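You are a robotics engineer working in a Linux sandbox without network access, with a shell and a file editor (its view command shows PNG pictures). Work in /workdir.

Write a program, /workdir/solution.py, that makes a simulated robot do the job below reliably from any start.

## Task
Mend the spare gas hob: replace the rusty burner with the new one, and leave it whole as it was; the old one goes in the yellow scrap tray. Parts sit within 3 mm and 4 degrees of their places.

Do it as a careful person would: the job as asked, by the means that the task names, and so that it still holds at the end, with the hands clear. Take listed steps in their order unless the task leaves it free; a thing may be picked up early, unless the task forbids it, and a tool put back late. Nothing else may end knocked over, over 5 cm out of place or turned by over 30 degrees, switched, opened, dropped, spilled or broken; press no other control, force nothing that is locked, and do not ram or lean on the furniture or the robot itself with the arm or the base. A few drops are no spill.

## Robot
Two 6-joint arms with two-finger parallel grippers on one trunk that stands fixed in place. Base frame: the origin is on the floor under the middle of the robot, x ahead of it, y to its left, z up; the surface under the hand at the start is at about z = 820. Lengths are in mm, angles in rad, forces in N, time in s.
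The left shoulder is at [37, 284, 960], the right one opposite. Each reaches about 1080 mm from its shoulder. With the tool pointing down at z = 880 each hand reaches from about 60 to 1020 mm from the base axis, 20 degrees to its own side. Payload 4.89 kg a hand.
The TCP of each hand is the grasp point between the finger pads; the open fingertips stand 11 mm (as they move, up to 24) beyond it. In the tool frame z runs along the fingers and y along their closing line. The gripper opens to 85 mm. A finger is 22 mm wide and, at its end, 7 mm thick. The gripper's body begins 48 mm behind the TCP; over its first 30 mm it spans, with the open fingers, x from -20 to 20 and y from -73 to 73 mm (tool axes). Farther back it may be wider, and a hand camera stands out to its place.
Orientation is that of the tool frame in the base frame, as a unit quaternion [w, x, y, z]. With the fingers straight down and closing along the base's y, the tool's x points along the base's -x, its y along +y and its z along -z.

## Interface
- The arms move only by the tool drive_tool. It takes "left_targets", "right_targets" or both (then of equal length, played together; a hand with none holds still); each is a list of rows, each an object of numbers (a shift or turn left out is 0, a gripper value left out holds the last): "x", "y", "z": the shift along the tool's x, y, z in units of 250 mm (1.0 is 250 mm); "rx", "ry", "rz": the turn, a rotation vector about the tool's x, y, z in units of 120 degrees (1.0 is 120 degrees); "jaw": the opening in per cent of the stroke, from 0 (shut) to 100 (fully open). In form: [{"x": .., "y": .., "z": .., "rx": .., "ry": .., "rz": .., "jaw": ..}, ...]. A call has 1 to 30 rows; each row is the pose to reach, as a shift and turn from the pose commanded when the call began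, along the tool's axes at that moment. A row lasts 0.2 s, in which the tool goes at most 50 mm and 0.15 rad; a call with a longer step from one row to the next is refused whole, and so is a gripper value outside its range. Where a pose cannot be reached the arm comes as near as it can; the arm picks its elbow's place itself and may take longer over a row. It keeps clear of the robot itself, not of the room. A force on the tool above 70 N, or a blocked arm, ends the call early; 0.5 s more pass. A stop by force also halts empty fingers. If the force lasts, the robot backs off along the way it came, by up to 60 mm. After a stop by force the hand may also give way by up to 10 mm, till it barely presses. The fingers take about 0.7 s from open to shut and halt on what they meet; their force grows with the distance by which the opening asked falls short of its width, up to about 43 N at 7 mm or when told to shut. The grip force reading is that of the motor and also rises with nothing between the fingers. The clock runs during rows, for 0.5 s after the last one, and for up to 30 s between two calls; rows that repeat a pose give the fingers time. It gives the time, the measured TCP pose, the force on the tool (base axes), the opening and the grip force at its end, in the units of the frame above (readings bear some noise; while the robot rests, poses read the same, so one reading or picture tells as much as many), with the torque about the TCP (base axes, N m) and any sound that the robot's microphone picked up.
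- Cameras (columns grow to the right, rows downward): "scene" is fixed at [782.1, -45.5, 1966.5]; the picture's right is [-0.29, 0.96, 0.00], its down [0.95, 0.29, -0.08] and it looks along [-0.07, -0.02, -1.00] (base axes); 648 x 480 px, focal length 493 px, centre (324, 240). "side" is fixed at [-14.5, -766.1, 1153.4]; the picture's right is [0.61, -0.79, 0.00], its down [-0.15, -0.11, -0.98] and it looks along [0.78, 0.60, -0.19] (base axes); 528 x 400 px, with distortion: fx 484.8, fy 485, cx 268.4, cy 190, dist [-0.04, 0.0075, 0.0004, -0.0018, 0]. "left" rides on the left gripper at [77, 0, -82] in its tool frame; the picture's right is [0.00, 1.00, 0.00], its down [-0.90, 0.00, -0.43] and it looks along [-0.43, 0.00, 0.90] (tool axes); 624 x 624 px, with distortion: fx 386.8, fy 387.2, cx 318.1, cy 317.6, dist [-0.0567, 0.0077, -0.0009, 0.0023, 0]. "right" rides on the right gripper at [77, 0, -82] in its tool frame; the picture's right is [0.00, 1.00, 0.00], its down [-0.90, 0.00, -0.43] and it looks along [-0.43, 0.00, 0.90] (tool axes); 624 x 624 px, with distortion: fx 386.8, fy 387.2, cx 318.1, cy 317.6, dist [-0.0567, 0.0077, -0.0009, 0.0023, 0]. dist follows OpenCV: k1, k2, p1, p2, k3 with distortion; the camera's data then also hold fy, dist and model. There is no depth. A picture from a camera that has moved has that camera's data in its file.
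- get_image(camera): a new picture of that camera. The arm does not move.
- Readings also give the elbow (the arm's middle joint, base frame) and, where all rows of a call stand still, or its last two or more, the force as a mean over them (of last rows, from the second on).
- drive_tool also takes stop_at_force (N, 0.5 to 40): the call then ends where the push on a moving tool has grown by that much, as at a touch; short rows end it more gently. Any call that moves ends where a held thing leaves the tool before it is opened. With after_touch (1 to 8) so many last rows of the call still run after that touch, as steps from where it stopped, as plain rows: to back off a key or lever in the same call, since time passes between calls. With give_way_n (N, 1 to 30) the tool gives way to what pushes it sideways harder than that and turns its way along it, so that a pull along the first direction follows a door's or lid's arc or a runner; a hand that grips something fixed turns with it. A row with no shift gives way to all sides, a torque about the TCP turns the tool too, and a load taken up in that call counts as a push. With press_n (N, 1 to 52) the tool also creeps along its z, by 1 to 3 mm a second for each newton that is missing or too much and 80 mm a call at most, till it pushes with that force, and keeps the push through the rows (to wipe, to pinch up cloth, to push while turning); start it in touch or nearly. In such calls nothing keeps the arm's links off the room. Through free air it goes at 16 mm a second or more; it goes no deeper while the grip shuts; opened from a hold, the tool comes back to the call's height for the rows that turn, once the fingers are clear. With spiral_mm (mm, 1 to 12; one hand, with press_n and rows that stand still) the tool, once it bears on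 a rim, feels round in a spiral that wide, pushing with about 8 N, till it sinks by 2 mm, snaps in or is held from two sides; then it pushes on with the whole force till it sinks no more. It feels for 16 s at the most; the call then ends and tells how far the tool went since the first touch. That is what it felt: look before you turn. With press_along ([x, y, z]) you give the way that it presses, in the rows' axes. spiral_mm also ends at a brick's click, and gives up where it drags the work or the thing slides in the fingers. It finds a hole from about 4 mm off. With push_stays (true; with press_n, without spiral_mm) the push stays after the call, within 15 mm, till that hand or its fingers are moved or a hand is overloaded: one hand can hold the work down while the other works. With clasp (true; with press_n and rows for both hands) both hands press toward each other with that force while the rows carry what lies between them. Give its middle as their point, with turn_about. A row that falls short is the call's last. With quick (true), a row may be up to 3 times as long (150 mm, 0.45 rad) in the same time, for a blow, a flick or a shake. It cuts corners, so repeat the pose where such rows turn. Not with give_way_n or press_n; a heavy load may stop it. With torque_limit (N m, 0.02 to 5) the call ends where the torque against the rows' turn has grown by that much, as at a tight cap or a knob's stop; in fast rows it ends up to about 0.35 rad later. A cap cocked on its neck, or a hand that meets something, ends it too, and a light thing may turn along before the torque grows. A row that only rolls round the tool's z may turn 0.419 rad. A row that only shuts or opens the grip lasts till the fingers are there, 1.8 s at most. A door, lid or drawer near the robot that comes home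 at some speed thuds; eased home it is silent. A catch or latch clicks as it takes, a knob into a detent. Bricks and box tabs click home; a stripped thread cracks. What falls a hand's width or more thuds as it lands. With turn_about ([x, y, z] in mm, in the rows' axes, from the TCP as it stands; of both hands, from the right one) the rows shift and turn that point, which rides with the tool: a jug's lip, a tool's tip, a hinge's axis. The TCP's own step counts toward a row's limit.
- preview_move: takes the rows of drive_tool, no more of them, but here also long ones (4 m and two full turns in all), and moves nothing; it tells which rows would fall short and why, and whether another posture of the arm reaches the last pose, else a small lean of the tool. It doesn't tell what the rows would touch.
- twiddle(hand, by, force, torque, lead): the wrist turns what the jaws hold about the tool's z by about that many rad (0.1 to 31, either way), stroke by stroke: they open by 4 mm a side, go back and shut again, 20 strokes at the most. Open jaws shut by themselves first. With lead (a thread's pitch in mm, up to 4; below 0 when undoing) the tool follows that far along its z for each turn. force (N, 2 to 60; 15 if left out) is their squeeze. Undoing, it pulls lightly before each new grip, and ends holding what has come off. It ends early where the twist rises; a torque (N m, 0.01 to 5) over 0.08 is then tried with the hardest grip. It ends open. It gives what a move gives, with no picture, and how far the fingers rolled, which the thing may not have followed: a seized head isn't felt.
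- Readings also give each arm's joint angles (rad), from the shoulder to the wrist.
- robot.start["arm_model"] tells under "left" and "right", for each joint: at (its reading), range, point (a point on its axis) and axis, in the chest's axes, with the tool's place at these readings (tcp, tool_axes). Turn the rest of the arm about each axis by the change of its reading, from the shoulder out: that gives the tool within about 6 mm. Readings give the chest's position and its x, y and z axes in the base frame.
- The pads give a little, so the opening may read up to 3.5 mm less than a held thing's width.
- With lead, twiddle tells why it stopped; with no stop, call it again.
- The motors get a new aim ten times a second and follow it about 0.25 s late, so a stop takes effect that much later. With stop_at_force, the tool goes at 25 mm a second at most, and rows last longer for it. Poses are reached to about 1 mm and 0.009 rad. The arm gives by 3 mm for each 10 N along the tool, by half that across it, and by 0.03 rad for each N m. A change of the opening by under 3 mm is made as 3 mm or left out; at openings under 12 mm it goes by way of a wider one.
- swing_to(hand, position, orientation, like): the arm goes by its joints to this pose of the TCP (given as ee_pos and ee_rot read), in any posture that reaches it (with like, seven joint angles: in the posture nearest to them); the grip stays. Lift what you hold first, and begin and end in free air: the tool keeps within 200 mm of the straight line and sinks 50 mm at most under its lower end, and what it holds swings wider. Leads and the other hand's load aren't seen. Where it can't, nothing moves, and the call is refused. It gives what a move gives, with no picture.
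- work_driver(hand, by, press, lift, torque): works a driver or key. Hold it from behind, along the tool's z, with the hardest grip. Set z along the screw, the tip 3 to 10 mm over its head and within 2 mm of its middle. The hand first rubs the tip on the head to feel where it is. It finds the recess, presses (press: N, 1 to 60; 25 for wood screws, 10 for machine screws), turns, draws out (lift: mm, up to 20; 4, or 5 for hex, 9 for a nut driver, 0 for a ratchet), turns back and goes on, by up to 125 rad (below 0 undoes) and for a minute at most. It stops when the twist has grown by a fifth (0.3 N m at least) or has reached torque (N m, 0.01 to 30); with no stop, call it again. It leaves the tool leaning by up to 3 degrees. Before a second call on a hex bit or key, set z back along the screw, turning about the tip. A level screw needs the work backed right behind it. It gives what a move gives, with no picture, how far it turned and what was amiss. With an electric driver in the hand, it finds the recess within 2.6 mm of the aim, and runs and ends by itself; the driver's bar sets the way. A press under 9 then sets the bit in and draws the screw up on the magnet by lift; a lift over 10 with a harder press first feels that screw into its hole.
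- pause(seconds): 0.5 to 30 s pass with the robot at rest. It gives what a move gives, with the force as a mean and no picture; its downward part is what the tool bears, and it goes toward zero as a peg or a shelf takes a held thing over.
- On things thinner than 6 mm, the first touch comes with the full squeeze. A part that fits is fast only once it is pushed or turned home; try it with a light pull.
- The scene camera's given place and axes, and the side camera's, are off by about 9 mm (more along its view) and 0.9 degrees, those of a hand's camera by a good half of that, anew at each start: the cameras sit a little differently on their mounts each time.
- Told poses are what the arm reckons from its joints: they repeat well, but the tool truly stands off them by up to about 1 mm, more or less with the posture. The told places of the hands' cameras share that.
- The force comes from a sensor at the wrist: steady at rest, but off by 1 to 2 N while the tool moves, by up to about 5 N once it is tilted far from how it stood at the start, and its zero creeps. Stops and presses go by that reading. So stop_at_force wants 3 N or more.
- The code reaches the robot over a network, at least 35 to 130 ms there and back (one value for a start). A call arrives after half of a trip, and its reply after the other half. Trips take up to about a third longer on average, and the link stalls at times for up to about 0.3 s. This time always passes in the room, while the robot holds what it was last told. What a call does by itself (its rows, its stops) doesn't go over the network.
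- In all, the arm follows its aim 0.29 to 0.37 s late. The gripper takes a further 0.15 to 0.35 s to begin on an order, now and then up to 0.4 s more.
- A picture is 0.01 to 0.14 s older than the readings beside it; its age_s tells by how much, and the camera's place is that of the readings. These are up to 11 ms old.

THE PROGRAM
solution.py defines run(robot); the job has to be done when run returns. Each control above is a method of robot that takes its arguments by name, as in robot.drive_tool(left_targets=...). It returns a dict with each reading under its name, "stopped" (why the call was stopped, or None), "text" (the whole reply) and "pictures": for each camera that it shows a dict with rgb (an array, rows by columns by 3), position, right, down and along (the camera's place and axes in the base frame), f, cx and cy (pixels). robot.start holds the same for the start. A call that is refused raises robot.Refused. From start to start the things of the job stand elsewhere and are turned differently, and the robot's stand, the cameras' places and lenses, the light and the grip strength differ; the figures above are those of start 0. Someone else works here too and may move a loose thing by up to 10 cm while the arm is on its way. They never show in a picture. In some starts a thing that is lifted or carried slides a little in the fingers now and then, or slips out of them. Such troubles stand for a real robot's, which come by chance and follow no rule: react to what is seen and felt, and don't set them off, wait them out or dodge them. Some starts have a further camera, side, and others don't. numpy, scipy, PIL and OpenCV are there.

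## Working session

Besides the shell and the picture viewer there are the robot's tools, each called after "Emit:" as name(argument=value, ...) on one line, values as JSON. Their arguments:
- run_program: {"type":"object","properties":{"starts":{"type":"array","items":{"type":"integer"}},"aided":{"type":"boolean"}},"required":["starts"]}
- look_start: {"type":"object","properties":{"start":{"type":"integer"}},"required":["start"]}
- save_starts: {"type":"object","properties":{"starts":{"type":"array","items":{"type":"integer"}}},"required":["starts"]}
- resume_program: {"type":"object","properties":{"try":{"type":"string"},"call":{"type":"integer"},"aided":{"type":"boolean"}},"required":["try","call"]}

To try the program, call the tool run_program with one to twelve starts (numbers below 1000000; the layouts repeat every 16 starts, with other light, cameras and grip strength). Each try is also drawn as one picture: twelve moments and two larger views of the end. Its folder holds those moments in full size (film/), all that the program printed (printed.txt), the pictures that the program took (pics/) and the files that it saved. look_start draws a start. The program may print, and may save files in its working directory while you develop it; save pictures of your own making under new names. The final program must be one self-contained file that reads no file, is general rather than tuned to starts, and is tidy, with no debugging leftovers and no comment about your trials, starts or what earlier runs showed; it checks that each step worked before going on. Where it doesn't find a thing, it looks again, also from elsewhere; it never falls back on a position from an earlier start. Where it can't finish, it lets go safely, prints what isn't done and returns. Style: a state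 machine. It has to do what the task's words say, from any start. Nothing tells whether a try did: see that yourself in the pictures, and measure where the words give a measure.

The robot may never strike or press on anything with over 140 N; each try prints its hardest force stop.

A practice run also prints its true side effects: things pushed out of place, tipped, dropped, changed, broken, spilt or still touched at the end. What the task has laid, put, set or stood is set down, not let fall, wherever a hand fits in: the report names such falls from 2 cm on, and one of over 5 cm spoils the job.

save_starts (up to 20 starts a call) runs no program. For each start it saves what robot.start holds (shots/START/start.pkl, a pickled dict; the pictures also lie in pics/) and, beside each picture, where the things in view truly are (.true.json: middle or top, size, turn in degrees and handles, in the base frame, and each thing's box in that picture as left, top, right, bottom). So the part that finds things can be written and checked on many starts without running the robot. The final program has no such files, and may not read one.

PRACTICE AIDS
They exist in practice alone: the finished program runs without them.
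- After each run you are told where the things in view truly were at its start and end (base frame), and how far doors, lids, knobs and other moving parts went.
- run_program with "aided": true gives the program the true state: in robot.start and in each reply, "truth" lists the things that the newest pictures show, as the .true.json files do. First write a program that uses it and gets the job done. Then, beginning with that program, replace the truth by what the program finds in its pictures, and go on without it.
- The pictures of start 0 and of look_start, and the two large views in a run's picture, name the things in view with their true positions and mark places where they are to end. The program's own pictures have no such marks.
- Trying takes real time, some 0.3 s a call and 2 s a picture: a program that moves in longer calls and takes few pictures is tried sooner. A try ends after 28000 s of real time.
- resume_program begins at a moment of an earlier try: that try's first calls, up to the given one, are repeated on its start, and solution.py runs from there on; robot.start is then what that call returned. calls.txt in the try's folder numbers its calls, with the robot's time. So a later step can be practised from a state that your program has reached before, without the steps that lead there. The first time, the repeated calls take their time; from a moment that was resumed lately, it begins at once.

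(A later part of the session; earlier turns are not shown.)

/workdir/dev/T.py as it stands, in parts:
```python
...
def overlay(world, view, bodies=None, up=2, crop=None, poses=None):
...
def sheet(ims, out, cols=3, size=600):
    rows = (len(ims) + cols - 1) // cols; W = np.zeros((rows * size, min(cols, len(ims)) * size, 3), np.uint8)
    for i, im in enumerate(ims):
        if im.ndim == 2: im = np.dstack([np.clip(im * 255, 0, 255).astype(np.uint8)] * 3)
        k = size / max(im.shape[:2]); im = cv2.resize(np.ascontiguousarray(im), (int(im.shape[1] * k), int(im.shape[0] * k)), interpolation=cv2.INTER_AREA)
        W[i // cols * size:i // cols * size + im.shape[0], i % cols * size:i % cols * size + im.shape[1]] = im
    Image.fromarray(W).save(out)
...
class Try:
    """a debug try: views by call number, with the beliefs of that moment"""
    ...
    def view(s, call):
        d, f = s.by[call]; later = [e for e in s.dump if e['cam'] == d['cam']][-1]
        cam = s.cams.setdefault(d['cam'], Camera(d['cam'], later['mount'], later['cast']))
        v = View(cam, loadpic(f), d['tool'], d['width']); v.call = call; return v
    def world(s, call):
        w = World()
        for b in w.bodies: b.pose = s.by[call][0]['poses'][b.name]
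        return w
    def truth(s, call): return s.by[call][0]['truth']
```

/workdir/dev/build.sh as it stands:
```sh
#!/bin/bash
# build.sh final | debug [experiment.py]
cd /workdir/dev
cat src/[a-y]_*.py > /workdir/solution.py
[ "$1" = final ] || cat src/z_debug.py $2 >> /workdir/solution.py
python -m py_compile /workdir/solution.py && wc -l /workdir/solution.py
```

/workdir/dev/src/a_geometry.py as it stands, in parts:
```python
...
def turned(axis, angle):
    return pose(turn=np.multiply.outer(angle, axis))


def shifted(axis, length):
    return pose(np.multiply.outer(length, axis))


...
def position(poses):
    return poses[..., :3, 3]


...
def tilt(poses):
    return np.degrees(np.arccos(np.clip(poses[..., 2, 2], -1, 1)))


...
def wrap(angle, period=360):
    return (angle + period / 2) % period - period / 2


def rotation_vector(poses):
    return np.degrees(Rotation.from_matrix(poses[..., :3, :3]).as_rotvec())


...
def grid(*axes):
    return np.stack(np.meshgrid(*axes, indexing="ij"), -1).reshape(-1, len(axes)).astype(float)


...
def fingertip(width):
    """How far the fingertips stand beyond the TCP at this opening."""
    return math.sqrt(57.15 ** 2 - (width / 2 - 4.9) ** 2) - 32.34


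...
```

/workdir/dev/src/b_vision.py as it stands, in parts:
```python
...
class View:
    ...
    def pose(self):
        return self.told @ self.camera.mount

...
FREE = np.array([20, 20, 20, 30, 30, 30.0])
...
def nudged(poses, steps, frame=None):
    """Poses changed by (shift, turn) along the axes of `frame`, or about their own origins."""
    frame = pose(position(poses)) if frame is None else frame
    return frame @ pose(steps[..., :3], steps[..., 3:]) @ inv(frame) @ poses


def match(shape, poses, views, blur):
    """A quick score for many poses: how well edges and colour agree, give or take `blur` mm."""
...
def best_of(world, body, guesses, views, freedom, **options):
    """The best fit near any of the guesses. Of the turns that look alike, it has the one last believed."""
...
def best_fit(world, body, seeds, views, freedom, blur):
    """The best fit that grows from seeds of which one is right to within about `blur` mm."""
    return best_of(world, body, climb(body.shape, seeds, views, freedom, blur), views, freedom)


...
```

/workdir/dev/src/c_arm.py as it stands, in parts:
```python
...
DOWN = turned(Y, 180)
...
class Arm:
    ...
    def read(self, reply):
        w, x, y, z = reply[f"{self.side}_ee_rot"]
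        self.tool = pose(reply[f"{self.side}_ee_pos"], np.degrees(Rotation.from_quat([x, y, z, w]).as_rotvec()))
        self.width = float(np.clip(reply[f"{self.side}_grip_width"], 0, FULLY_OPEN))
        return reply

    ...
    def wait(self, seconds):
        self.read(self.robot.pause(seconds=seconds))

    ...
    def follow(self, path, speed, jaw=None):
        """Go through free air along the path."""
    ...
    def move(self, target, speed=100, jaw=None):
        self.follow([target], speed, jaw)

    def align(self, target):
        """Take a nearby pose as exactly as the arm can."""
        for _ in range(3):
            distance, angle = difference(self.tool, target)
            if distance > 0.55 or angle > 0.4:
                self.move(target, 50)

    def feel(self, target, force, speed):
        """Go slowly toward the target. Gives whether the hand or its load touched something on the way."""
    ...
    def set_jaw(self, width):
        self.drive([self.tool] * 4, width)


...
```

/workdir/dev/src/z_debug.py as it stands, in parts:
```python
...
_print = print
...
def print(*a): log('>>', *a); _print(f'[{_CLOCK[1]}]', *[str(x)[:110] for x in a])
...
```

```bash
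cd /workdir/runs/015_start6; grep -v "     fit" log.txt | cut -c1-170 | awk -F'[][|]' '$2>=185 && $2<=310'; cat printed.txt | tail -5 | cut -c1-300
```

```text
[186|294s|28]   feel True [-0.1  0.1 12.1]
[195|308s|28]     track gas hob [776.4 -21.3 857.3] tilt 0.1 hd -2.4 | err [-1.6 -1.3  0.3] ttilt 0 tyaw -2.0 0.67
[195|308s|28]   located rusty bur [ 690.1 -360.1  851.7] tilt 0.0 hd 0.1 | err [-0.9 -0.1 -0.3] ttilt 0 tyaw 4.0
[203|322s|28]     track gas hob [776.5 -20.9 856.7] tilt 0.1 hd -2.1 | err [-1.5 -0.9 -0.3] ttilt 0 tyaw -2.0 0.62
[203|322s|29]   located new burne [867.2 184.8 847.7] tilt 0.1 hd 2.8 | err [-0.8 -0.2 -0.3] ttilt 0 tyaw -37.0
[203|322s|29] TASK new burner -> SEAT left cost 0.9 depth 17 open 75 goal [  0.   -0.  -14.4] tilt 0 hd 28 [ -7.   0.  -0. -50.] [-22.   0.  -0. -10.]
[206|328s|29]     track gas hob [776.5 -20.9 856.7] tilt 0.1 hd -2.1 | err [-1.5 -0.9 -0.3] ttilt 0 tyaw -2.0 0.27
[206|328s|29]   hover new burne [867.5 185.2 847.9] tilt 0.0 hd 2.8 | err [-0.5  0.2 -0.1] ttilt 0 tyaw -37.0
[208|331s|29]   feel False [ 0.3 -0.1 -0.2]
[209|334s|29]   grasped w 58.0 [ 0.1  0.  -0. ]
[212|338s|30]   load new burne [867.3 184.7 906.2] tilt 0.1 hd 2.9 | err [-0.7 -0.3 -0.8] ttilt 0 tyaw -37.0 slid [-0.1 -1.  -0.1] [-0.  0. -0.] w 58.0 0.60
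[215|343s|31]   load new burne [819.   77.7 932.4] tilt 0.3 hd 15.8 | err [-1.  -0.3 -0.6] ttilt 0 tyaw -24.0 slid [ 0.3 -0.9 -0.1] [ 0.   0.1 -0. ] w 58.0 0.54
[218|347s|32]   load new burne [776.9 -20.3 915.5] tilt 0.6 hd 27.8 | err [-0.1 -0.3 -0.5] ttilt 0 tyaw -12.0 slid [ 0.3 -0.6  0.1] [0.  0.2 0. ] w 58.0 0.60
[218|347s|32]     track gas hob [776.7 -19.9 857. ] tilt 0.0 hd -2.3 | err [-1.3  0.1  0. ] ttilt 0 tyaw -2.0 0.49
[222|356s|32]   feel True [-0.1  0.1 11.8]
[231|370s|32]     track gas hob [777.1 -20.4 856.6] tilt 0.0 hd -2.2 | err [-0.9 -0.4 -0.4] ttilt 0 tyaw -2.0 0.72
[231|370s|32]   located new burne [776.5 -20.1 879.7] tilt 0.0 hd 27.5 | err [-0.5 -0.1 -0.3] ttilt 0 tyaw -12.0
[231|370s|34] TASK drip bowl -> SEAT left cost 3.5 depth 4.2 open 25 goal [-0.  -0.   0.5] tilt 0 hd -2 [-10.  -0.  -0.  -7.] [-17.  -0.   0.  -1.]
[234|375s|34]     track gas hob [776.9 -21.  856.7] tilt 0.1 hd -2.2 | err [-1.1 -1.  -0.3] ttilt 0 tyaw -2.0 0.35
[234|375s|34]   hover drip bowl [677.8  84.2 907.3] tilt 0.1 hd -2.2 | err [-1.2 -0.8  0.3] ttilt 0 tyaw -1.0
[236|379s|34]   feel False [ 0.1  0.1 -0.8]
[240|385s|34]   grasped w 2.1 [ 0.   0.  -0.2]
[243|388s|35]   load drip bowl [671.2  86.4 911.8] tilt 4.2 hd -2.4 | err [-0.8 -0.6 -0.2] ttilt 4 tyaw -6.0 slid [ 6.9 -1.7 -0.2] [-4.  0.  0.] w 2.3 0.63
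[245|393s|35] >> carry: stopped in row 12 (left hand): the held thing left the tool; the commanded pose is now the measured one
[253|405s|35]     track gas hob [777.1 -20.3 856.7] tilt 0.2 hd -2.2 | err [-0.9 -0.3 -0.3] ttilt 0 tyaw -2.0 0.64
[253|405s|36]   located drip bowl [695.   36.7 908.2] tilt 0.2 hd -2.1 | err [-1.  -0.3  0.2] ttilt 1 tyaw -43.0
[260|419s|37]     track gas hob [777.4 -20.4 856.9] tilt 0.2 hd -2.3 | err [-0.6 -0.4 -0.1] ttilt 0 tyaw -2.0 0.68
[260|419s|37]   located flame cap [ 675.4 -117.9  903.3] tilt 0.0 hd -0.2 | err [-0.6  0.1  0.3] ttilt 0 tyaw -2.0
[260|419s|39] TASK drip bowl -> SEAT right cost 3.5 depth 4.2 open 25 goal [ 0.  -0.   0.5] tilt 0 hd -2 [32.  0. -0. -4.] [26. -0.  0.  2.]
[263|426s|39]     track gas hob [776.7 -20.8 857. ] tilt 0.1 hd -2.3 | err [-1.3 -0.8  0. ] ttilt 0 tyaw -2.0 0.38
[263|426s|39]   hover drip bowl [694.8  36.8 908.6] tilt 0.4 hd -2.1 | err [-1.2 -0.2  0.6] ttilt 1 tyaw -43.0
[267|432s|39]   feel False [ 0.4 -0.3  0.2]
[271|438s|39]   grasped w 3.1 [-0.8  0.  -0.1]
[274|441s|40]   load drip bowl [688.9  36.9 919.3] tilt 7.7 hd -2.3 | err [-1.1 -0.1  0.3] ttilt 8 tyaw -47.0 slid [ 5.4 -1.9  1.2] [-7.8 -1.5  0. ] w 4.0 0.62
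[278|447s|40]   load drip bowl [777.8 -19.2 927. ] tilt 5.8 hd -2.3 | err [-0.2 -0.2  0. ] ttilt 6 tyaw -47.0 slid [ 5.  -3.7  1.9] [-13.4  -1.2  -0.1] w 4.4 0.67
[278|447s|40]     track gas hob [777.3 -20.3 857.3] tilt 0.1 hd -2.2 | err [-0.7 -0.3  0.3] ttilt 0 tyaw -2.0 0.59
[281|456s|40]   feel True [ 0.3  0.3 12.2]
[289|468s|41]     track gas hob [777. -20. 857.] tilt 0.1 hd -2.2 | err [-1. -0. -0.] ttilt 0 tyaw -2.0 0.85
[289|468s|41]   located drip bowl [778.4 -19.4 895.4] tilt 0.1 hd -1.8 | err [-0.6  0.6  0.4] ttilt 0 tyaw -47.0
[289|468s|42] TASK flame cap -> SEAT right cost 3.9 depth 3 open 71 goal [ 0.   0.  16.8] tilt 0 hd -2 [15.  0.  0. -0.] [20. -0.  0. -7.]
[293|475s|42]     track gas hob [777.  -20.5 857.3] tilt 0.2 hd -2.5 | err [-1.  -0.5  0.3] ttilt 0 tyaw -2.0 0.42
[293|475s|42]   hover flame cap [ 675.4 -117.9  903.4] tilt 0.2 hd -0.2 | err [-0.6  0.1  0.4] ttilt 0 tyaw -2.0
[297|481s|42]   feel False [ 0.3 -0.6 -0.2]
[300|486s|42]   grasped w 54.0 [ 0.4 -0.   0. ]
[303|489s|43]   load flame cap [ 675.3 -118.   911.8] tilt 0.3 hd -0.2 | err [-0.7 -0.   0.8] ttilt 0 tyaw -2.0 slid [ 0.6  0.  -0.3] [ 0.  -0.1  0. ] w 54.0 0.71
[306|493s|43]   load flame cap [776.7 -19.8 926.4] tilt 0.2 hd -2.1 | err [-0.3  0.2  0.4] ttilt 0 tyaw -4.0 slid [ 0.6  0.1 -0.5] [ 0.1 -0.2  0. ] w 54.0 0.67
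[306|493s|43]     track gas hob [777.  -20.5 857.3] tilt 0.2 hd -2.5 | err [-1.  -0.5  0.3] ttilt 0 tyaw -2.0 0.43
[308|498s|43]   feel True [-0.5  0.6 12.9]
[245] carry: stopped in row 12 (left hand): the held thing left the tool; the commanded pose is now the measured one
[386] The hob is whole again with the new burner, and the rusty one is in the scrap tray.
moves 10 cpu 61
```

```bash
cd /workdir/runs/015_start6; cat log.txt | cut -c1-170 | awk -F'[][|]' '$2>=40 && $2<=72'; grep -h "grasped\|>>" ../015_*/log.txt | cut -c1-80 | awk '$4<8 || />>/'
```

```text
[42|64s|8]     track gas hob [800.8 -50.7 856.9] tilt 0.1 hd 0.1 | err [-0.2 -0.7 -0.1] ttilt 0 tyaw 0.0 0.65
[42|64s|8]      fit new burne n1 v[39, 42] 0.78 [867.3 185.  847.6] tilt 0.2
[42|64s|8]   located new burne [867.3 185.  847.8] tilt 0.1 hd 2.8 | err [-0.7 -0.  -0.2] ttilt 0 tyaw -37.0
[42|64s|8] mount right [-5.6  1.2  2.2] [-0.61, -0.47, -0.12] [0.009999999776482582, 0.03999999910593033]
[42|64s|8] mount left [ 2.7 -4.1 -6.7] [-0.33, -0.44, 0.09] [-0.009999999776482582, 0.05000000074505806]
[42|64s|8]     gas hob [800.8 -50.7 856.9] tilt 0.1 hd 0.1 | err [-0.2 -0.7 -0.1] ttilt 0 tyaw 0.0
[42|64s|8]     scrap tra [ 689.6 -362.5  834.6] tilt 0.2 hd 0.4 | err [-1.4 -2.5 -0.4] ttilt 0 tyaw 0.0
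[42|64s|8]     leaflet [ 892.1 -435.7  951.5] tilt 0.2 hd -1.8 | err [ 5.1 -0.7 -1.5] ttilt 0 tyaw -2.0
[42|64s|8]     wooden bl [677.1 260.  832.4] tilt 0.2 hd -0.1 | err [ 1.1 -0.   0.4] ttilt 0 tyaw 0.0
[42|64s|8] seat_turn 0.0074225795103899
[42|64s|8] TASK pan support -> ASIDE right cost 1.9 depth 17 open 64 goal [-138.  -510.9  -54.1] tilt 0 hd 0 [22. -0. -0. 23.] [-23.  -0.  -0.  68.]
[46|74s|8]     track gas hob [800.3 -50.1 857.3] tilt 0.1 hd -0.1 | err [-0.7 -0.1  0.3] ttilt 0 tyaw 0.0 0.72
[46|74s|8]      fit pan suppo n1 v[46] 0.55 [800.1 -50.1 915.3] tilt 0.2
[46|74s|8]   hover pan suppo [800.1 -50.1 915.3] tilt 0.2 hd -0.1 | err [-0.9 -0.1  0.3] ttilt 0 tyaw 0.0
[50|80s|8]   feel False [ 0.  -0.1 -0.4]
[53|84s|9]   grasped w 54.8 [-0.   0.   0.1]
[56|88s|10]   load pan suppo [800.5 -50.3 943.2] tilt 0.4 hd -0.1 | err [-0.5 -0.3 -0.8] ttilt 0 tyaw 0.0 slid [-0.2 -0.7 -0.2] [-0.2 -0.5 -0.2] w 54.8 0.49
[59|94s|11]   load pan suppo [ 751.9 -157.   955.7] tilt 0.3 hd -0.2 | err [-1.1 -0.  -0.3] ttilt 0 tyaw 0.0 slid [ 0.2 -0.8 -0.2] [-0.4 -0.7 -0.2] w 54.8 0.55
[62|98s|12]   load pan suppo [ 728.2 -267.6  931.4] tilt 0.1 hd 0.0 | err [-0.8  0.4 -0.6] ttilt 1 tyaw 0.0 slid [ 0.1 -0.6 -0.4] [-0.4 -0.6 -0.2] w 54.8 0.54
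[65|102s|12]   load pan suppo [ 704.5 -377.8  902.5] tilt 0.2 hd -0.1 | err [-0.5  0.2 -0.5] ttilt 1 tyaw 0.0 slid [-0.1 -0.7 -0.4] [-0.4 -0.7 -0.1] w 54.8 0.57
[68|107s|12]   load pan suppo [ 679.8 -488.9  885.3] tilt 0.2 hd -0.1 | err [-1.2  0.1 -0.7] ttilt 1 tyaw 0.0 slid [ 0.1 -0.8 -0.2] [-0.3 -0.7 -0.1] w 54.8 0.56
[71|111s|13]   load pan suppo [ 664.8 -562.2  877.8] tilt 0.3 hd 0.5 | err [-0.2 -0.2 -0.2] ttilt 1 tyaw 1.0 slid [-0.1 -1.3 -0.3] [-0.5 -0.7 -0.2] w 54.8 0.62
[71|111s|13]     track gas hob [800.3 -50.1 857.3] tilt 0.1 hd -0.1 | err [-0.7 -0.1  0.3] ttilt 0 tyaw 0.0 0.00
[118|198s|22]   grasped w 2.1 [-1.5  0.   0.2]
[218|362s|34]   grasped w 3.6 [-0.4  0.   0.3]
[322|538s|53] >> The hob is whole again with the new burner, and the rusty one i
[119|202s|18]   grasped w 4.0 [ 0.3  0.  -0.2]
[227|382s|30]   grasped w 4.0 [-0.6  0.  -0.2]
[327|554s|46] >> The hob is whole again with the new burner, and the rusty one i
[114|183s|18]   grasped w 2.1 [1.3 0.  0.2]
[139|223s|23]   grasped w 3.6 [ 0.5  0.  -0.2]
[240|385s|34]   grasped w 2.1 [ 0.   0.  -0.2]
[245|393s|35] >> carry: stopped in row 12 (left hand): the held thing left the t
[271|438s|39]   grasped w 3.1 [-0.8  0.  -0.1]
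[386|627s|61] >> The hob is whole again with the new burner, and the rusty one i
[97|157s|15] >> carry: stopped in row 5 (right hand): the held thing left the to
[148|234s|21]   grasped w 2.1 [0.7 0.  0.1]
[257|408s|32]   grasped w 1.6 [-0.2  0.   0.3]
[356|572s|45] >> The hob is whole again with the new burner, and the rusty one i
```

```bash
cd /workdir/runs/015_start6; cat log.txt | cut -c1-170 | awk -F'[][|]' '$2>=73 && $2<=175'
```

```text
[74|119s|13]   feel True [ 0.6 -0.3 12. ]
[83|131s|13]     track gas hob [800.3 -50.1 857.3] tilt 0.1 hd -0.1 0.00
[83|131s|13]      fit pan suppo n1 v[80, 83] 0.73 [ 663.6 -561.6  840.6] tilt 0.3
[83|131s|13]   located pan suppo [ 663.6 -561.6  840.6] tilt 0.2 hd 0.1 | err [-0.4  0.4  0.6] ttilt 0 tyaw 0.0
[83|131s|14] TASK flame cap -> ASIDE right cost 3.9 depth 3 open 71 goal [-102.   -99.7    8.2] tilt 0 hd -0 [17. -0. -0. -2.] [12. -0. -0.  3.]
[86|138s|15]     track gas hob [800.4 -49.8 857.4] tilt 0.1 hd 0.4 | err [-0.6  0.2  0.4] ttilt 0 tyaw 0.0 0.63
[86|138s|15]      fit flame cap n1 v[86] 0.72 [800.4 -49.9 911.3] tilt 0.2
[86|138s|15]   hover flame cap [800.4 -49.9 911.3] tilt 0.2 hd 0.4 | err [-0.6  0.1  0.3] ttilt 0 tyaw 0.0
[88|142s|15]   feel False [-0.   0.2  0.1]
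[89|144s|15]   grasped w 54.0 [ 0.  -0.   0.3]
[92|147s|15]   load flame cap [800.2 -49.6 925.9] tilt 0.1 hd 0.3 | err [-0.8  0.4 -0.1] ttilt 0 tyaw 0.0 slid [-0.1  0.2  0. ] [ 0.  -0.2 -0. ] w 54.0 0.73
[95|151s|15]   load flame cap [ 698.4 -149.3  912.2] tilt 0.3 hd -0.2 | err [-0.6 -0.3  0.2] ttilt 0 tyaw 0.0 slid [ 0.2  0.4 -0.2] [ 0.  -0.4 -0. ] w 54.0 0.70
[95|151s|16]      fit gas hob n2366 v[95] 0.10 [765.  -26.2 857.4] tilt 0.0
[95|151s|16]     track gas hob [800.5 -50.1 857.4] tilt 0.1 hd -0.2 | err [-0.5 -0.1  0.4] ttilt 0 tyaw 0.0 0.25
[96|154s|16]   feel True [ 0.1  0.2 12.8]
[105|167s|16]     track gas hob [800.6 -50.2 857.4] tilt 0.1 hd -0.2 | err [-0.4 -0.2  0.4] ttilt 0 tyaw 0.0 0.68
[105|167s|16]      fit flame cap n1 v[102, 105] 0.65 [ 698.2 -149.4  903.5] tilt 0.7
[105|167s|16]   located flame cap [ 698.2 -149.4  903.5] tilt 0.0 hd -0.2 | err [-0.8  0.6  0.5] ttilt 0 tyaw 0.0
[105|167s|18] TASK drip bowl -> ASIDE right cost 3.6 depth 4.2 open 25 goal [-102.   100.1   12.5] tilt 0 hd -0 [11. -0.  0.  4.] [20. -0.  0. -6.]
[109|174s|18]     track gas hob [800.6 -49.8 857.1] tilt 0.0 hd -0.5 | err [-0.4  0.2  0.1] ttilt 0 tyaw 0.0 0.50
[109|174s|18]      fit drip bowl n1 v[109] 0.64 [800.8 -50.1 895.4] tilt 0.1
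[109|174s|18]   hover drip bowl [800.8 -50.1 895.4] tilt 0.1 hd -0.5 | err [-0.2 -0.1  0.4] ttilt 0 tyaw 0.0
[113|181s|18]   feel False [0.3 0.2 0.2]
[114|183s|18]   grasped w 2.1 [1.3 0.  0.2]
[117|186s|19]   load drip bowl [800.8 -50.5 931.1] tilt 0.4 hd -0.6 | err [ 2.8  3.5 13.1] ttilt 9 tyaw 3.0 slid [ 0.9 -0.3  0.3] [-0.2 -0.3  0. ] w 2.7 0.13
[120|191s|19]   load drip bowl [697.8  49.2 910.3] tilt 1.2 hd -0.1 | err [ 0.8  1.2 -2.7] ttilt 5 tyaw 4.0 slid [ 2.  -0.1  6.9] [ 1.1 -1.3  0. ] w 2.1 0.24
[120|191s|20]      fit gas hob n2366 v[120] 0.22 [783.9 -19.8 858. ] tilt 0.0
[120|191s|20]     track gas hob [800.8 -49.6 857. ] tilt 0.0 hd -0.3 | err [ 22.8 -29.6   0. ] ttilt 0 tyaw -2.0 0.05
[122|195s|20]   feel True [-0.1  0.5  7.6]
[130|207s|20]      fit gas hob n2366 v[127, 130] 0.49 [776.7 -20.1 856.7] tilt 0.0
[130|207s|20]     track gas hob [776.7 -20.  856.8] tilt 0.1 hd -2.2 | err [-1.3  0.  -0.2] ttilt 0 tyaw -2.0 0.51
[130|207s|21]      fit drip bowl n1 v[127, 130] 0.79 [697.3  50.3 908.5] tilt 0.7
[130|207s|21]   located drip bowl [697.4  50.2 908.5] tilt 0.3 hd -0.5 | err [-0.6  0.2  0.5] ttilt 1 tyaw 3.0
[130|207s|23] TASK drip bowl -> ASIDE right cost 3.6 depth 4.2 open 25 goal [-102.   102.5   12.5] tilt 0 hd -2 [33. -0. -0. -3.] [36.  0. -0. -8.]
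[134|215s|23]     track gas hob [776.7 -20.  856.8] tilt 0.1 hd -2.2 | err [-1.3  0.  -0.2] ttilt 0 tyaw -2.0 0.19
[134|215s|23]      fit drip bowl n1 v[134] 0.64 [697.4  50.3 908.5] tilt 0.4
[134|215s|23]   hover drip bowl [697.4  50.3 908.5] tilt 0.4 hd -0.5 | err [-0.6  0.3  0.5] ttilt 1 tyaw 3.0
[138|221s|23]   feel False [ 0.4  0.2 -0.2]
[139|223s|23]   grasped w 3.6 [ 0.5  0.  -0.2]
[142|226s|23]   load drip bowl [695.4  50.1 910.1] tilt 2.5 hd -0.8 | err [ 1.4  1.1 -2.9] ttilt 3 tyaw 0.0 slid [ 2.7 -0.3  5.7] [-2.2 -1.7  0. ] w 3.6 0.37
[146|231s|24]   load drip bowl [677.5  86.5 919.9] tilt 2.7 hd -2.1 | err [-0.5  0.5 -1.1] ttilt 3 tyaw -1.0 slid [ 3.9 -1.2  1.4] [-5.1 -1.3 -0.1] w 4.0 0.57
[146|231s|24]     track gas hob [776.7 -20.  856.8] tilt 0.1 hd -2.2 | err [-1.3  0.  -0.2] ttilt 0 tyaw -2.0 0.04
[150|238s|24]   feel True [-0.2  0.8 10.2]
[159|252s|24]     track gas hob [776.7 -19.9 856.8] tilt 0.1 hd -2.4 | err [-1.3  0.1 -0.2] ttilt 0 tyaw -2.0 0.48
[159|252s|24]      fit drip bowl n1 v[156, 159] 0.81 [678.1  84.8 907.4] tilt 0.2
[159|252s|24]   located drip bowl [678.1  84.7 907.3] tilt 0.1 hd -2.2 | err [-0.9 -0.3  0.3] ttilt 0 tyaw -1.0
[165|261s|25]      fit scrap tra n1 v[162, 165] 0.79 [ 690.2 -360.   834.3] tilt 0.2
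[165|261s|25]   located scrap tra [ 690.2 -360.   834.3] tilt 0.2 hd -0.1 | err [-0.8  0.  -0.7] ttilt 0 tyaw 0.0
[165|261s|25] TASK rusty burner -> TRAY right cost 0.7 depth 17 open 75 goal [ -71.9 -343.4  -42.7] tilt 0 hd 0 [ 20.  -0.  -0. -37.] [-7.  0. -0. -8.]
[168|266s|25]     track gas hob [777.  -20.  857.1] tilt 0.1 hd -2.2 | err [-1.   0.   0.1] ttilt 0 tyaw -2.0 0.54
[168|266s|25]      fit rusty bur n1 v[168] 0.58 [776.7 -19.7 880.5] tilt 0.0
[168|266s|25]   hover rusty bur [776.7 -19.7 880.5] tilt 0.0 hd -2.2 | err [-0.3  0.3  0.5] ttilt 0 tyaw 1.0
[170|270s|25]   feel False [ 0.6 -0.2 -0.1]
[172|273s|25]   grasped w 58.0 [-0.5 -0.   0.1]
[175|277s|26]   load rusty bur [777.  -19.9 907.1] tilt 0.1 hd -2.4 | err [ 0.   0.1 -0.9] ttilt 0 tyaw 1.0 slid [-0.8 -0.1  0.3] [ 0.  -0.2 -0. ] w 58.0 0.47
```

```bash
cd /workdir/dev; cat > e1.py <<'EOF'
def EXPERIMENT(job):
    r = job.robot; arm = job.right; w = job.world
    def T():
        o = r.get_image(camera='right'); t = [t for t in o['truth'] if t['name'] == 'drip bowl'][0]; return t
    for kind, rel in (('rim', 0), ('wide', 0), ('wide', 11.25), ('rim', 0), ('rim', 5), ('wide', 5), ('rim', 11.25)):
        t = T(); c = np.array(t['centre'], float); c[2] = 895.1; yaw = wrap(t['yaw'] + 90 + rel, 22.5)
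        rad, wd, tipz, op = (84, 4, 3.8, 25) if kind == 'rim' else (75.5, 21, 0.8, 40)
        g = pose(c) @ turned(Z, yaw - 90) @ pose((rad, 0, tipz - 0.5), 90 * Z) @ DOWN @ shifted(Z, - fingertip(wd))
        try:
            arm.move(g @ shifted(Z, -20), 60, op); arm.move(g, 30); arm.align(g)
            arm.set_jaw(0); o = arm.read(r.pause(seconds=1)); f0 = o['right_force'][2]; s = [kind, rel, 'w', arm.width]
            arm.move(g @ shifted(Z, -55), 40); o = arm.read(r.pause(seconds=1)); t = T(); s += ['| W', round(o['right_force'][2] - f0, 1), 'w', arm.width, 'tilt', t['tilt'], t['centre'] - c]
            arm.follow([g @ pose((x, y, -55)) for x, y in ((30, 0), (-30, 0), (0, 30), (0, -30), (0, 0))], 70); arm.wait(3); t = T(); s += ['| w', arm.width, 'tilt', t['tilt'], t['centre'] - c]
            arm.feel(g, 8, 20)
        except Mishap as m: s += [str(m)[:60]]
        _print(*s)
        arm.set_jaw(op); arm.move(g @ shifted(Z, -20), 60)
EOF
./build.sh debug e1.py
```

```text
1626 /workdir/solution.py
```

Emit:
resume_program(try="015_start6", call=109, aided=true)

```text
start 6: the program ran to its end; ended at 364 s after 107 calls; force stops 0; side effects: none; picture: runs/016_start6/film.png
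truly, at the start (base frame, mm): new burner middle [868.0, 185.0, 848.0], turned -127.0 degrees; drip bowl middle [801.0, -50.0, 895.0], turned -90.0 degrees; flame cap middle [801.0, -50.0, 911.0], turned -90.0 degrees; pan support middle [801.0, -50.0, 915.0], turned -90.0 degrees; rusty burner middle [801.0, -50.0, 880.0], turned -90.0 degrees; yellow scrap tray top [691.0, -360.0, 824.0], turned -90.0 degrees; wooden block middle [676.0, 260.0, 832.0], turned -90.0 degrees; spare hob knob middle [652.0, -120.0, 860.0], turned to 0.0 degrees (shut 0.0, open 90.0); spare gas hob middle [801.0, -50.0, 857.0], turned -90.0 degrees; scrap tray middle [691.0, -360.0, 835.0], turned -90.0 degrees
truly, at the end (base frame, mm): new burner middle [868.0, 185.0, 848.0], turned -127.0 degrees; drip bowl middle [818.0, -56.0, 918.0], turned -103.0 degrees; flame cap middle [699.0, -150.0, 903.0], turned -90.0 degrees; pan support middle [664.0, -562.0, 840.0], turned -90.0 degrees; rusty burner middle [801.0, -50.0, 880.0], turned -91.0 degrees; yellow scrap tray top [691.0, -360.0, 824.0], turned -90.0 degrees; spare gas hob middle [801.0, -50.0, 857.0], turned -90.0 degrees; spare hob knob middle [652.0, -120.0, 860.0], turned to 0.0 degrees (shut 0.0, open 90.0); scrap tray middle [691.0, -360.0, 835.0], turned -90.0 degrees; gas hob leaflet middle [887.0, -435.0, 953.0], turned -92.0 degrees; top left dish cupboard drawer middle [721.0, 35.0, 647.0], slid to 0.0 (shut 0.0, open 308.0); top right dish cupboard drawer middle [721.0, -335.0, 647.0], slid to 0.0 (shut 0.0, open 308.0); wooden block middle [676.0, 260.0, 832.0], turned -90.0 degrees
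truly, parts that move: spare hob knob turns from 0 (shut) to 90 (open) degrees: 0 at the start, 0 to 0 on the way, 0 at the end; top left dish cupboard drawer slides from 0 (shut) to 308 (open) mm: 0 at the start, 0 to 0 on the way, 0 at the end; top right dish cupboard drawer slides from 0 (shut) to 308 (open) mm: 0 at the start, 0 to 0 on the way, 0 at the end
rim 0 w 4.0 | W -4.2 w 4.4 tilt 4 [ 0.  -1.  49.9] | w 4.4 tilt 4 [-1.  -1.  48.9]
wide 0 w 21.2 | W -1.8 w 21.2 tilt 1 [ 1.  -1.  55.9] | w 21.2 tilt 0 [-1.  -1.  55.9]
wide 11.25 w 18.9 | W -2.6 w 18.9 tilt 1 [-1.  -1.  56.9] | w 18.9 tilt 0 [-1.   0.  55.9]
rim 0 w 4.0 | W -1.5 w 4.4 tilt 4 [ 0.  -1.  48.9] | w 4.4 tilt 4 [ 0.  -1.  48.9]
rim 5 w 3.1 | W -2.4 w 3.1 tilt 13 [ 7.  -5.  34.9] | w 3.1 tilt 14 [ 6.  -4.  34.9]
wide 5 w 20.8 | W -2.6 w 20.8 tilt 1 [ 1.  -1.  54.9] stopped in row 3 (right hand): the held thing left the tool;
rim 11.25 w 25.2 | W -13.6 w 19.1 tilt 11 [ 1.  -9.  46.9] | w 19.1 tilt 10 [  0.  -10.   54.9]
moves 0 cpu 1
```

```bash
cd /workdir/dev; cat > t5.py <<'EOF'
from T import *
t=Try('015_start6'); ims=[]
for c in (117,120,142):
    v=t.view(c); w=t.world(c); part=w.bowl; tr=t.truth(c)['drip bowl']
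    g=inv(pose((84,0,7.5),90*Z)@DOWN@shifted(Z,4.2-fingertip(4)))
    g2=inv(pose((84,0,7.5),-90*Z)@DOWN@shifted(Z,4.2-fingertip(4)))
    part.pose=min((v.tool@x for x in (g,g2)),key=lambda P:norm(position(P)-tr['centre']))
    pinch = v.tool @ shifted(Z, fingertip(4) - 4.2)
    freedom = np.array([3, 0.4, 3, 5, 5, 3])
    sways = np.arange(-33, 34, 3)
    G=grid(np.arange(-6, 7, 3), [0], np.arange(-3, 10, 3), sways, sways, [0])
    seeds = nudged(part.pose, G, pinch)
    m=match(part.shape, seeds, [v], 1.5); o=np.argsort(-m)[:8]
    print(c,tr); 
    for i in o:
        f=best_of(w,part,[seeds[i]],[v],freedom,frame=pinch,reaches=(7,5,4,3,2.5,2,2,2)); print('  ',G[i],round(m[i],2),position(f.pose)-tr['centre'],round(tilt(f.pose)),round(f.score,2))
    f=best_fit(w,part,seeds,[v],FREE,3); print(position(f.pose)-tr['centre'],round(tilt(f.pose)),round(f.score,2), position(inv(pinch)@f.pose@inv(part.pose)@pinch),rotation_vector(inv(pinch)@f.pose@inv(part.pose)@pinch))
    ims.append(overlay(w,v,[part],poses=[f.pose]))
sheet(ims,'/tmp/m.png',3,600)
EOF
python t5.py
```

```text
117 {'name': 'drip bowl', 'centre': [798.0, -54.0, 918.0], 'size': [172.0, 172.0, 25.0], 'yaw': -87.0, 'tilt': 9, 'foot_top_z': [888.0, 948.0], 'call': 117}
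   [ 6.  0. -3.  9. 18.  0.] 0.37 [-6.51 -1.51  5.1 ] 20 0.17
   [6. 0. 9. 9. 9. 0.] 0.37 [-4.07  0.46 -8.77] 12 0.22
   [ 3.  0. -3. 12.  6.  0.] 0.36 [ 0.75 -0.69 -2.26] 14 0.21
   [0. 0. 6. 9. 6. 0.] 0.36 [ 1.59  1.36 -4.52] 10 0.22
   [ 6.  0.  0.  6. 21.  0.] 0.36 [-7.62 -1.1   7.95] 22 0.19
   [ 6.  0.  9. 15.  9.  0.] 0.36 [ -3.41  -1.51 -19.97] 16 0.22
   [ 3.  0.  3.  6. 18.  0.] 0.36 [-4.76 -0.21  4.99] 20 0.17
   [ 3.  0.  0. 12.  3.  0.] 0.36 [ 0.8  -0.56 -2.65] 12 0.23
[ -3.82   5.03 -10.22] 14 0.28 [4.51 5.75 8.12] [10.59  8.95 -0.  ]
120 {'name': 'drip bowl', 'centre': [697.0, 48.0, 913.0], 'size': [172.0, 172.0, 25.0], 'yaw': -86.0, 'tilt': 5, 'foot_top_z': [891.0, 936.0], 'call': 120}
   [ 6.  0.  6. 33. 33.  0.] 0.41 [-15.76 -20.19 -41.4 ] 47 0.13
   [ 6.  0.  9. 33. 33.  0.] 0.41 [-16.04 -21.01 -44.51] 48 0.14
   [ 6.  0.  9. 30. 33.  0.] 0.4 [-15.52 -17.9  -40.46] 45 0.17
   [ 3.  0.  9. 33. 33.  0.] 0.39 [-13.22 -19.3  -45.12] 47 0.1
   [ 6.  0.  3. 33. 33.  0.] 0.39 [-17.03 -20.21 -39.39] 48 0.09
   [ 6.  0.  3. 33. 27.  0.] 0.39 [-14.21 -19.86 -38.14] 43 0.14
   [ 3.  0.  6. 33. 33.  0.] 0.39 [-15.08 -20.05 -39.59] 48 0.08
   [ 6.  0.  9. 33. 30.  0.] 0.39 [-13.4  -19.74 -44.63] 44 0.1
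[-22.21 -23.71 -48.12] 52 0.15 [10.55  5.05  5.63] [40.12 32.07 -0.  ]
142 {'name': 'drip bowl', 'centre': [694.0, 49.0, 913.0], 'size': [172.0, 172.0, 25.0], 'yaw': -90.0, 'tilt': 3, 'foot_top_z': [896.0, 931.0], 'call': 142}
   [  0.   0.   3. -12. -24.   0.] 0.52 [  7.76   7.86 -11.92] 26 0.12
   [ -3.   0.   6.  -9. -30.   0.] 0.52 [ 11.07   7.12 -11.14] 31 0.14
   [  3.   0.   0. -12. -33.   0.] 0.51 [  6.     5.62 -10.01] 36 0.18
   [  0.   0.   9. -12. -18.   0.] 0.51 [  6.1    5.92 -22.12] 23 0.17
   [ -3.   0.   9.  -9. -27.   0.] 0.51 [ 11.81   7.75 -15.77] 28 0.13
   [  3.   0.   3. -12. -27.   0.] 0.51 [  5.42   5.52 -13.41] 30 0.13
   [  0.   0.   0. -12. -30.   0.] 0.51 [ 9.58  8.76 -8.45] 31 0.1
   [ -3.   0.   3. -12. -24.   0.] 0.51 [ 10.08   7.48 -13.64] 26 0.11
[  7.65  -0.1  -24.7 ] 26 0.16 [ 3.87 -7.86  9.74] [-15.43 -21.24  -0.  ]
```

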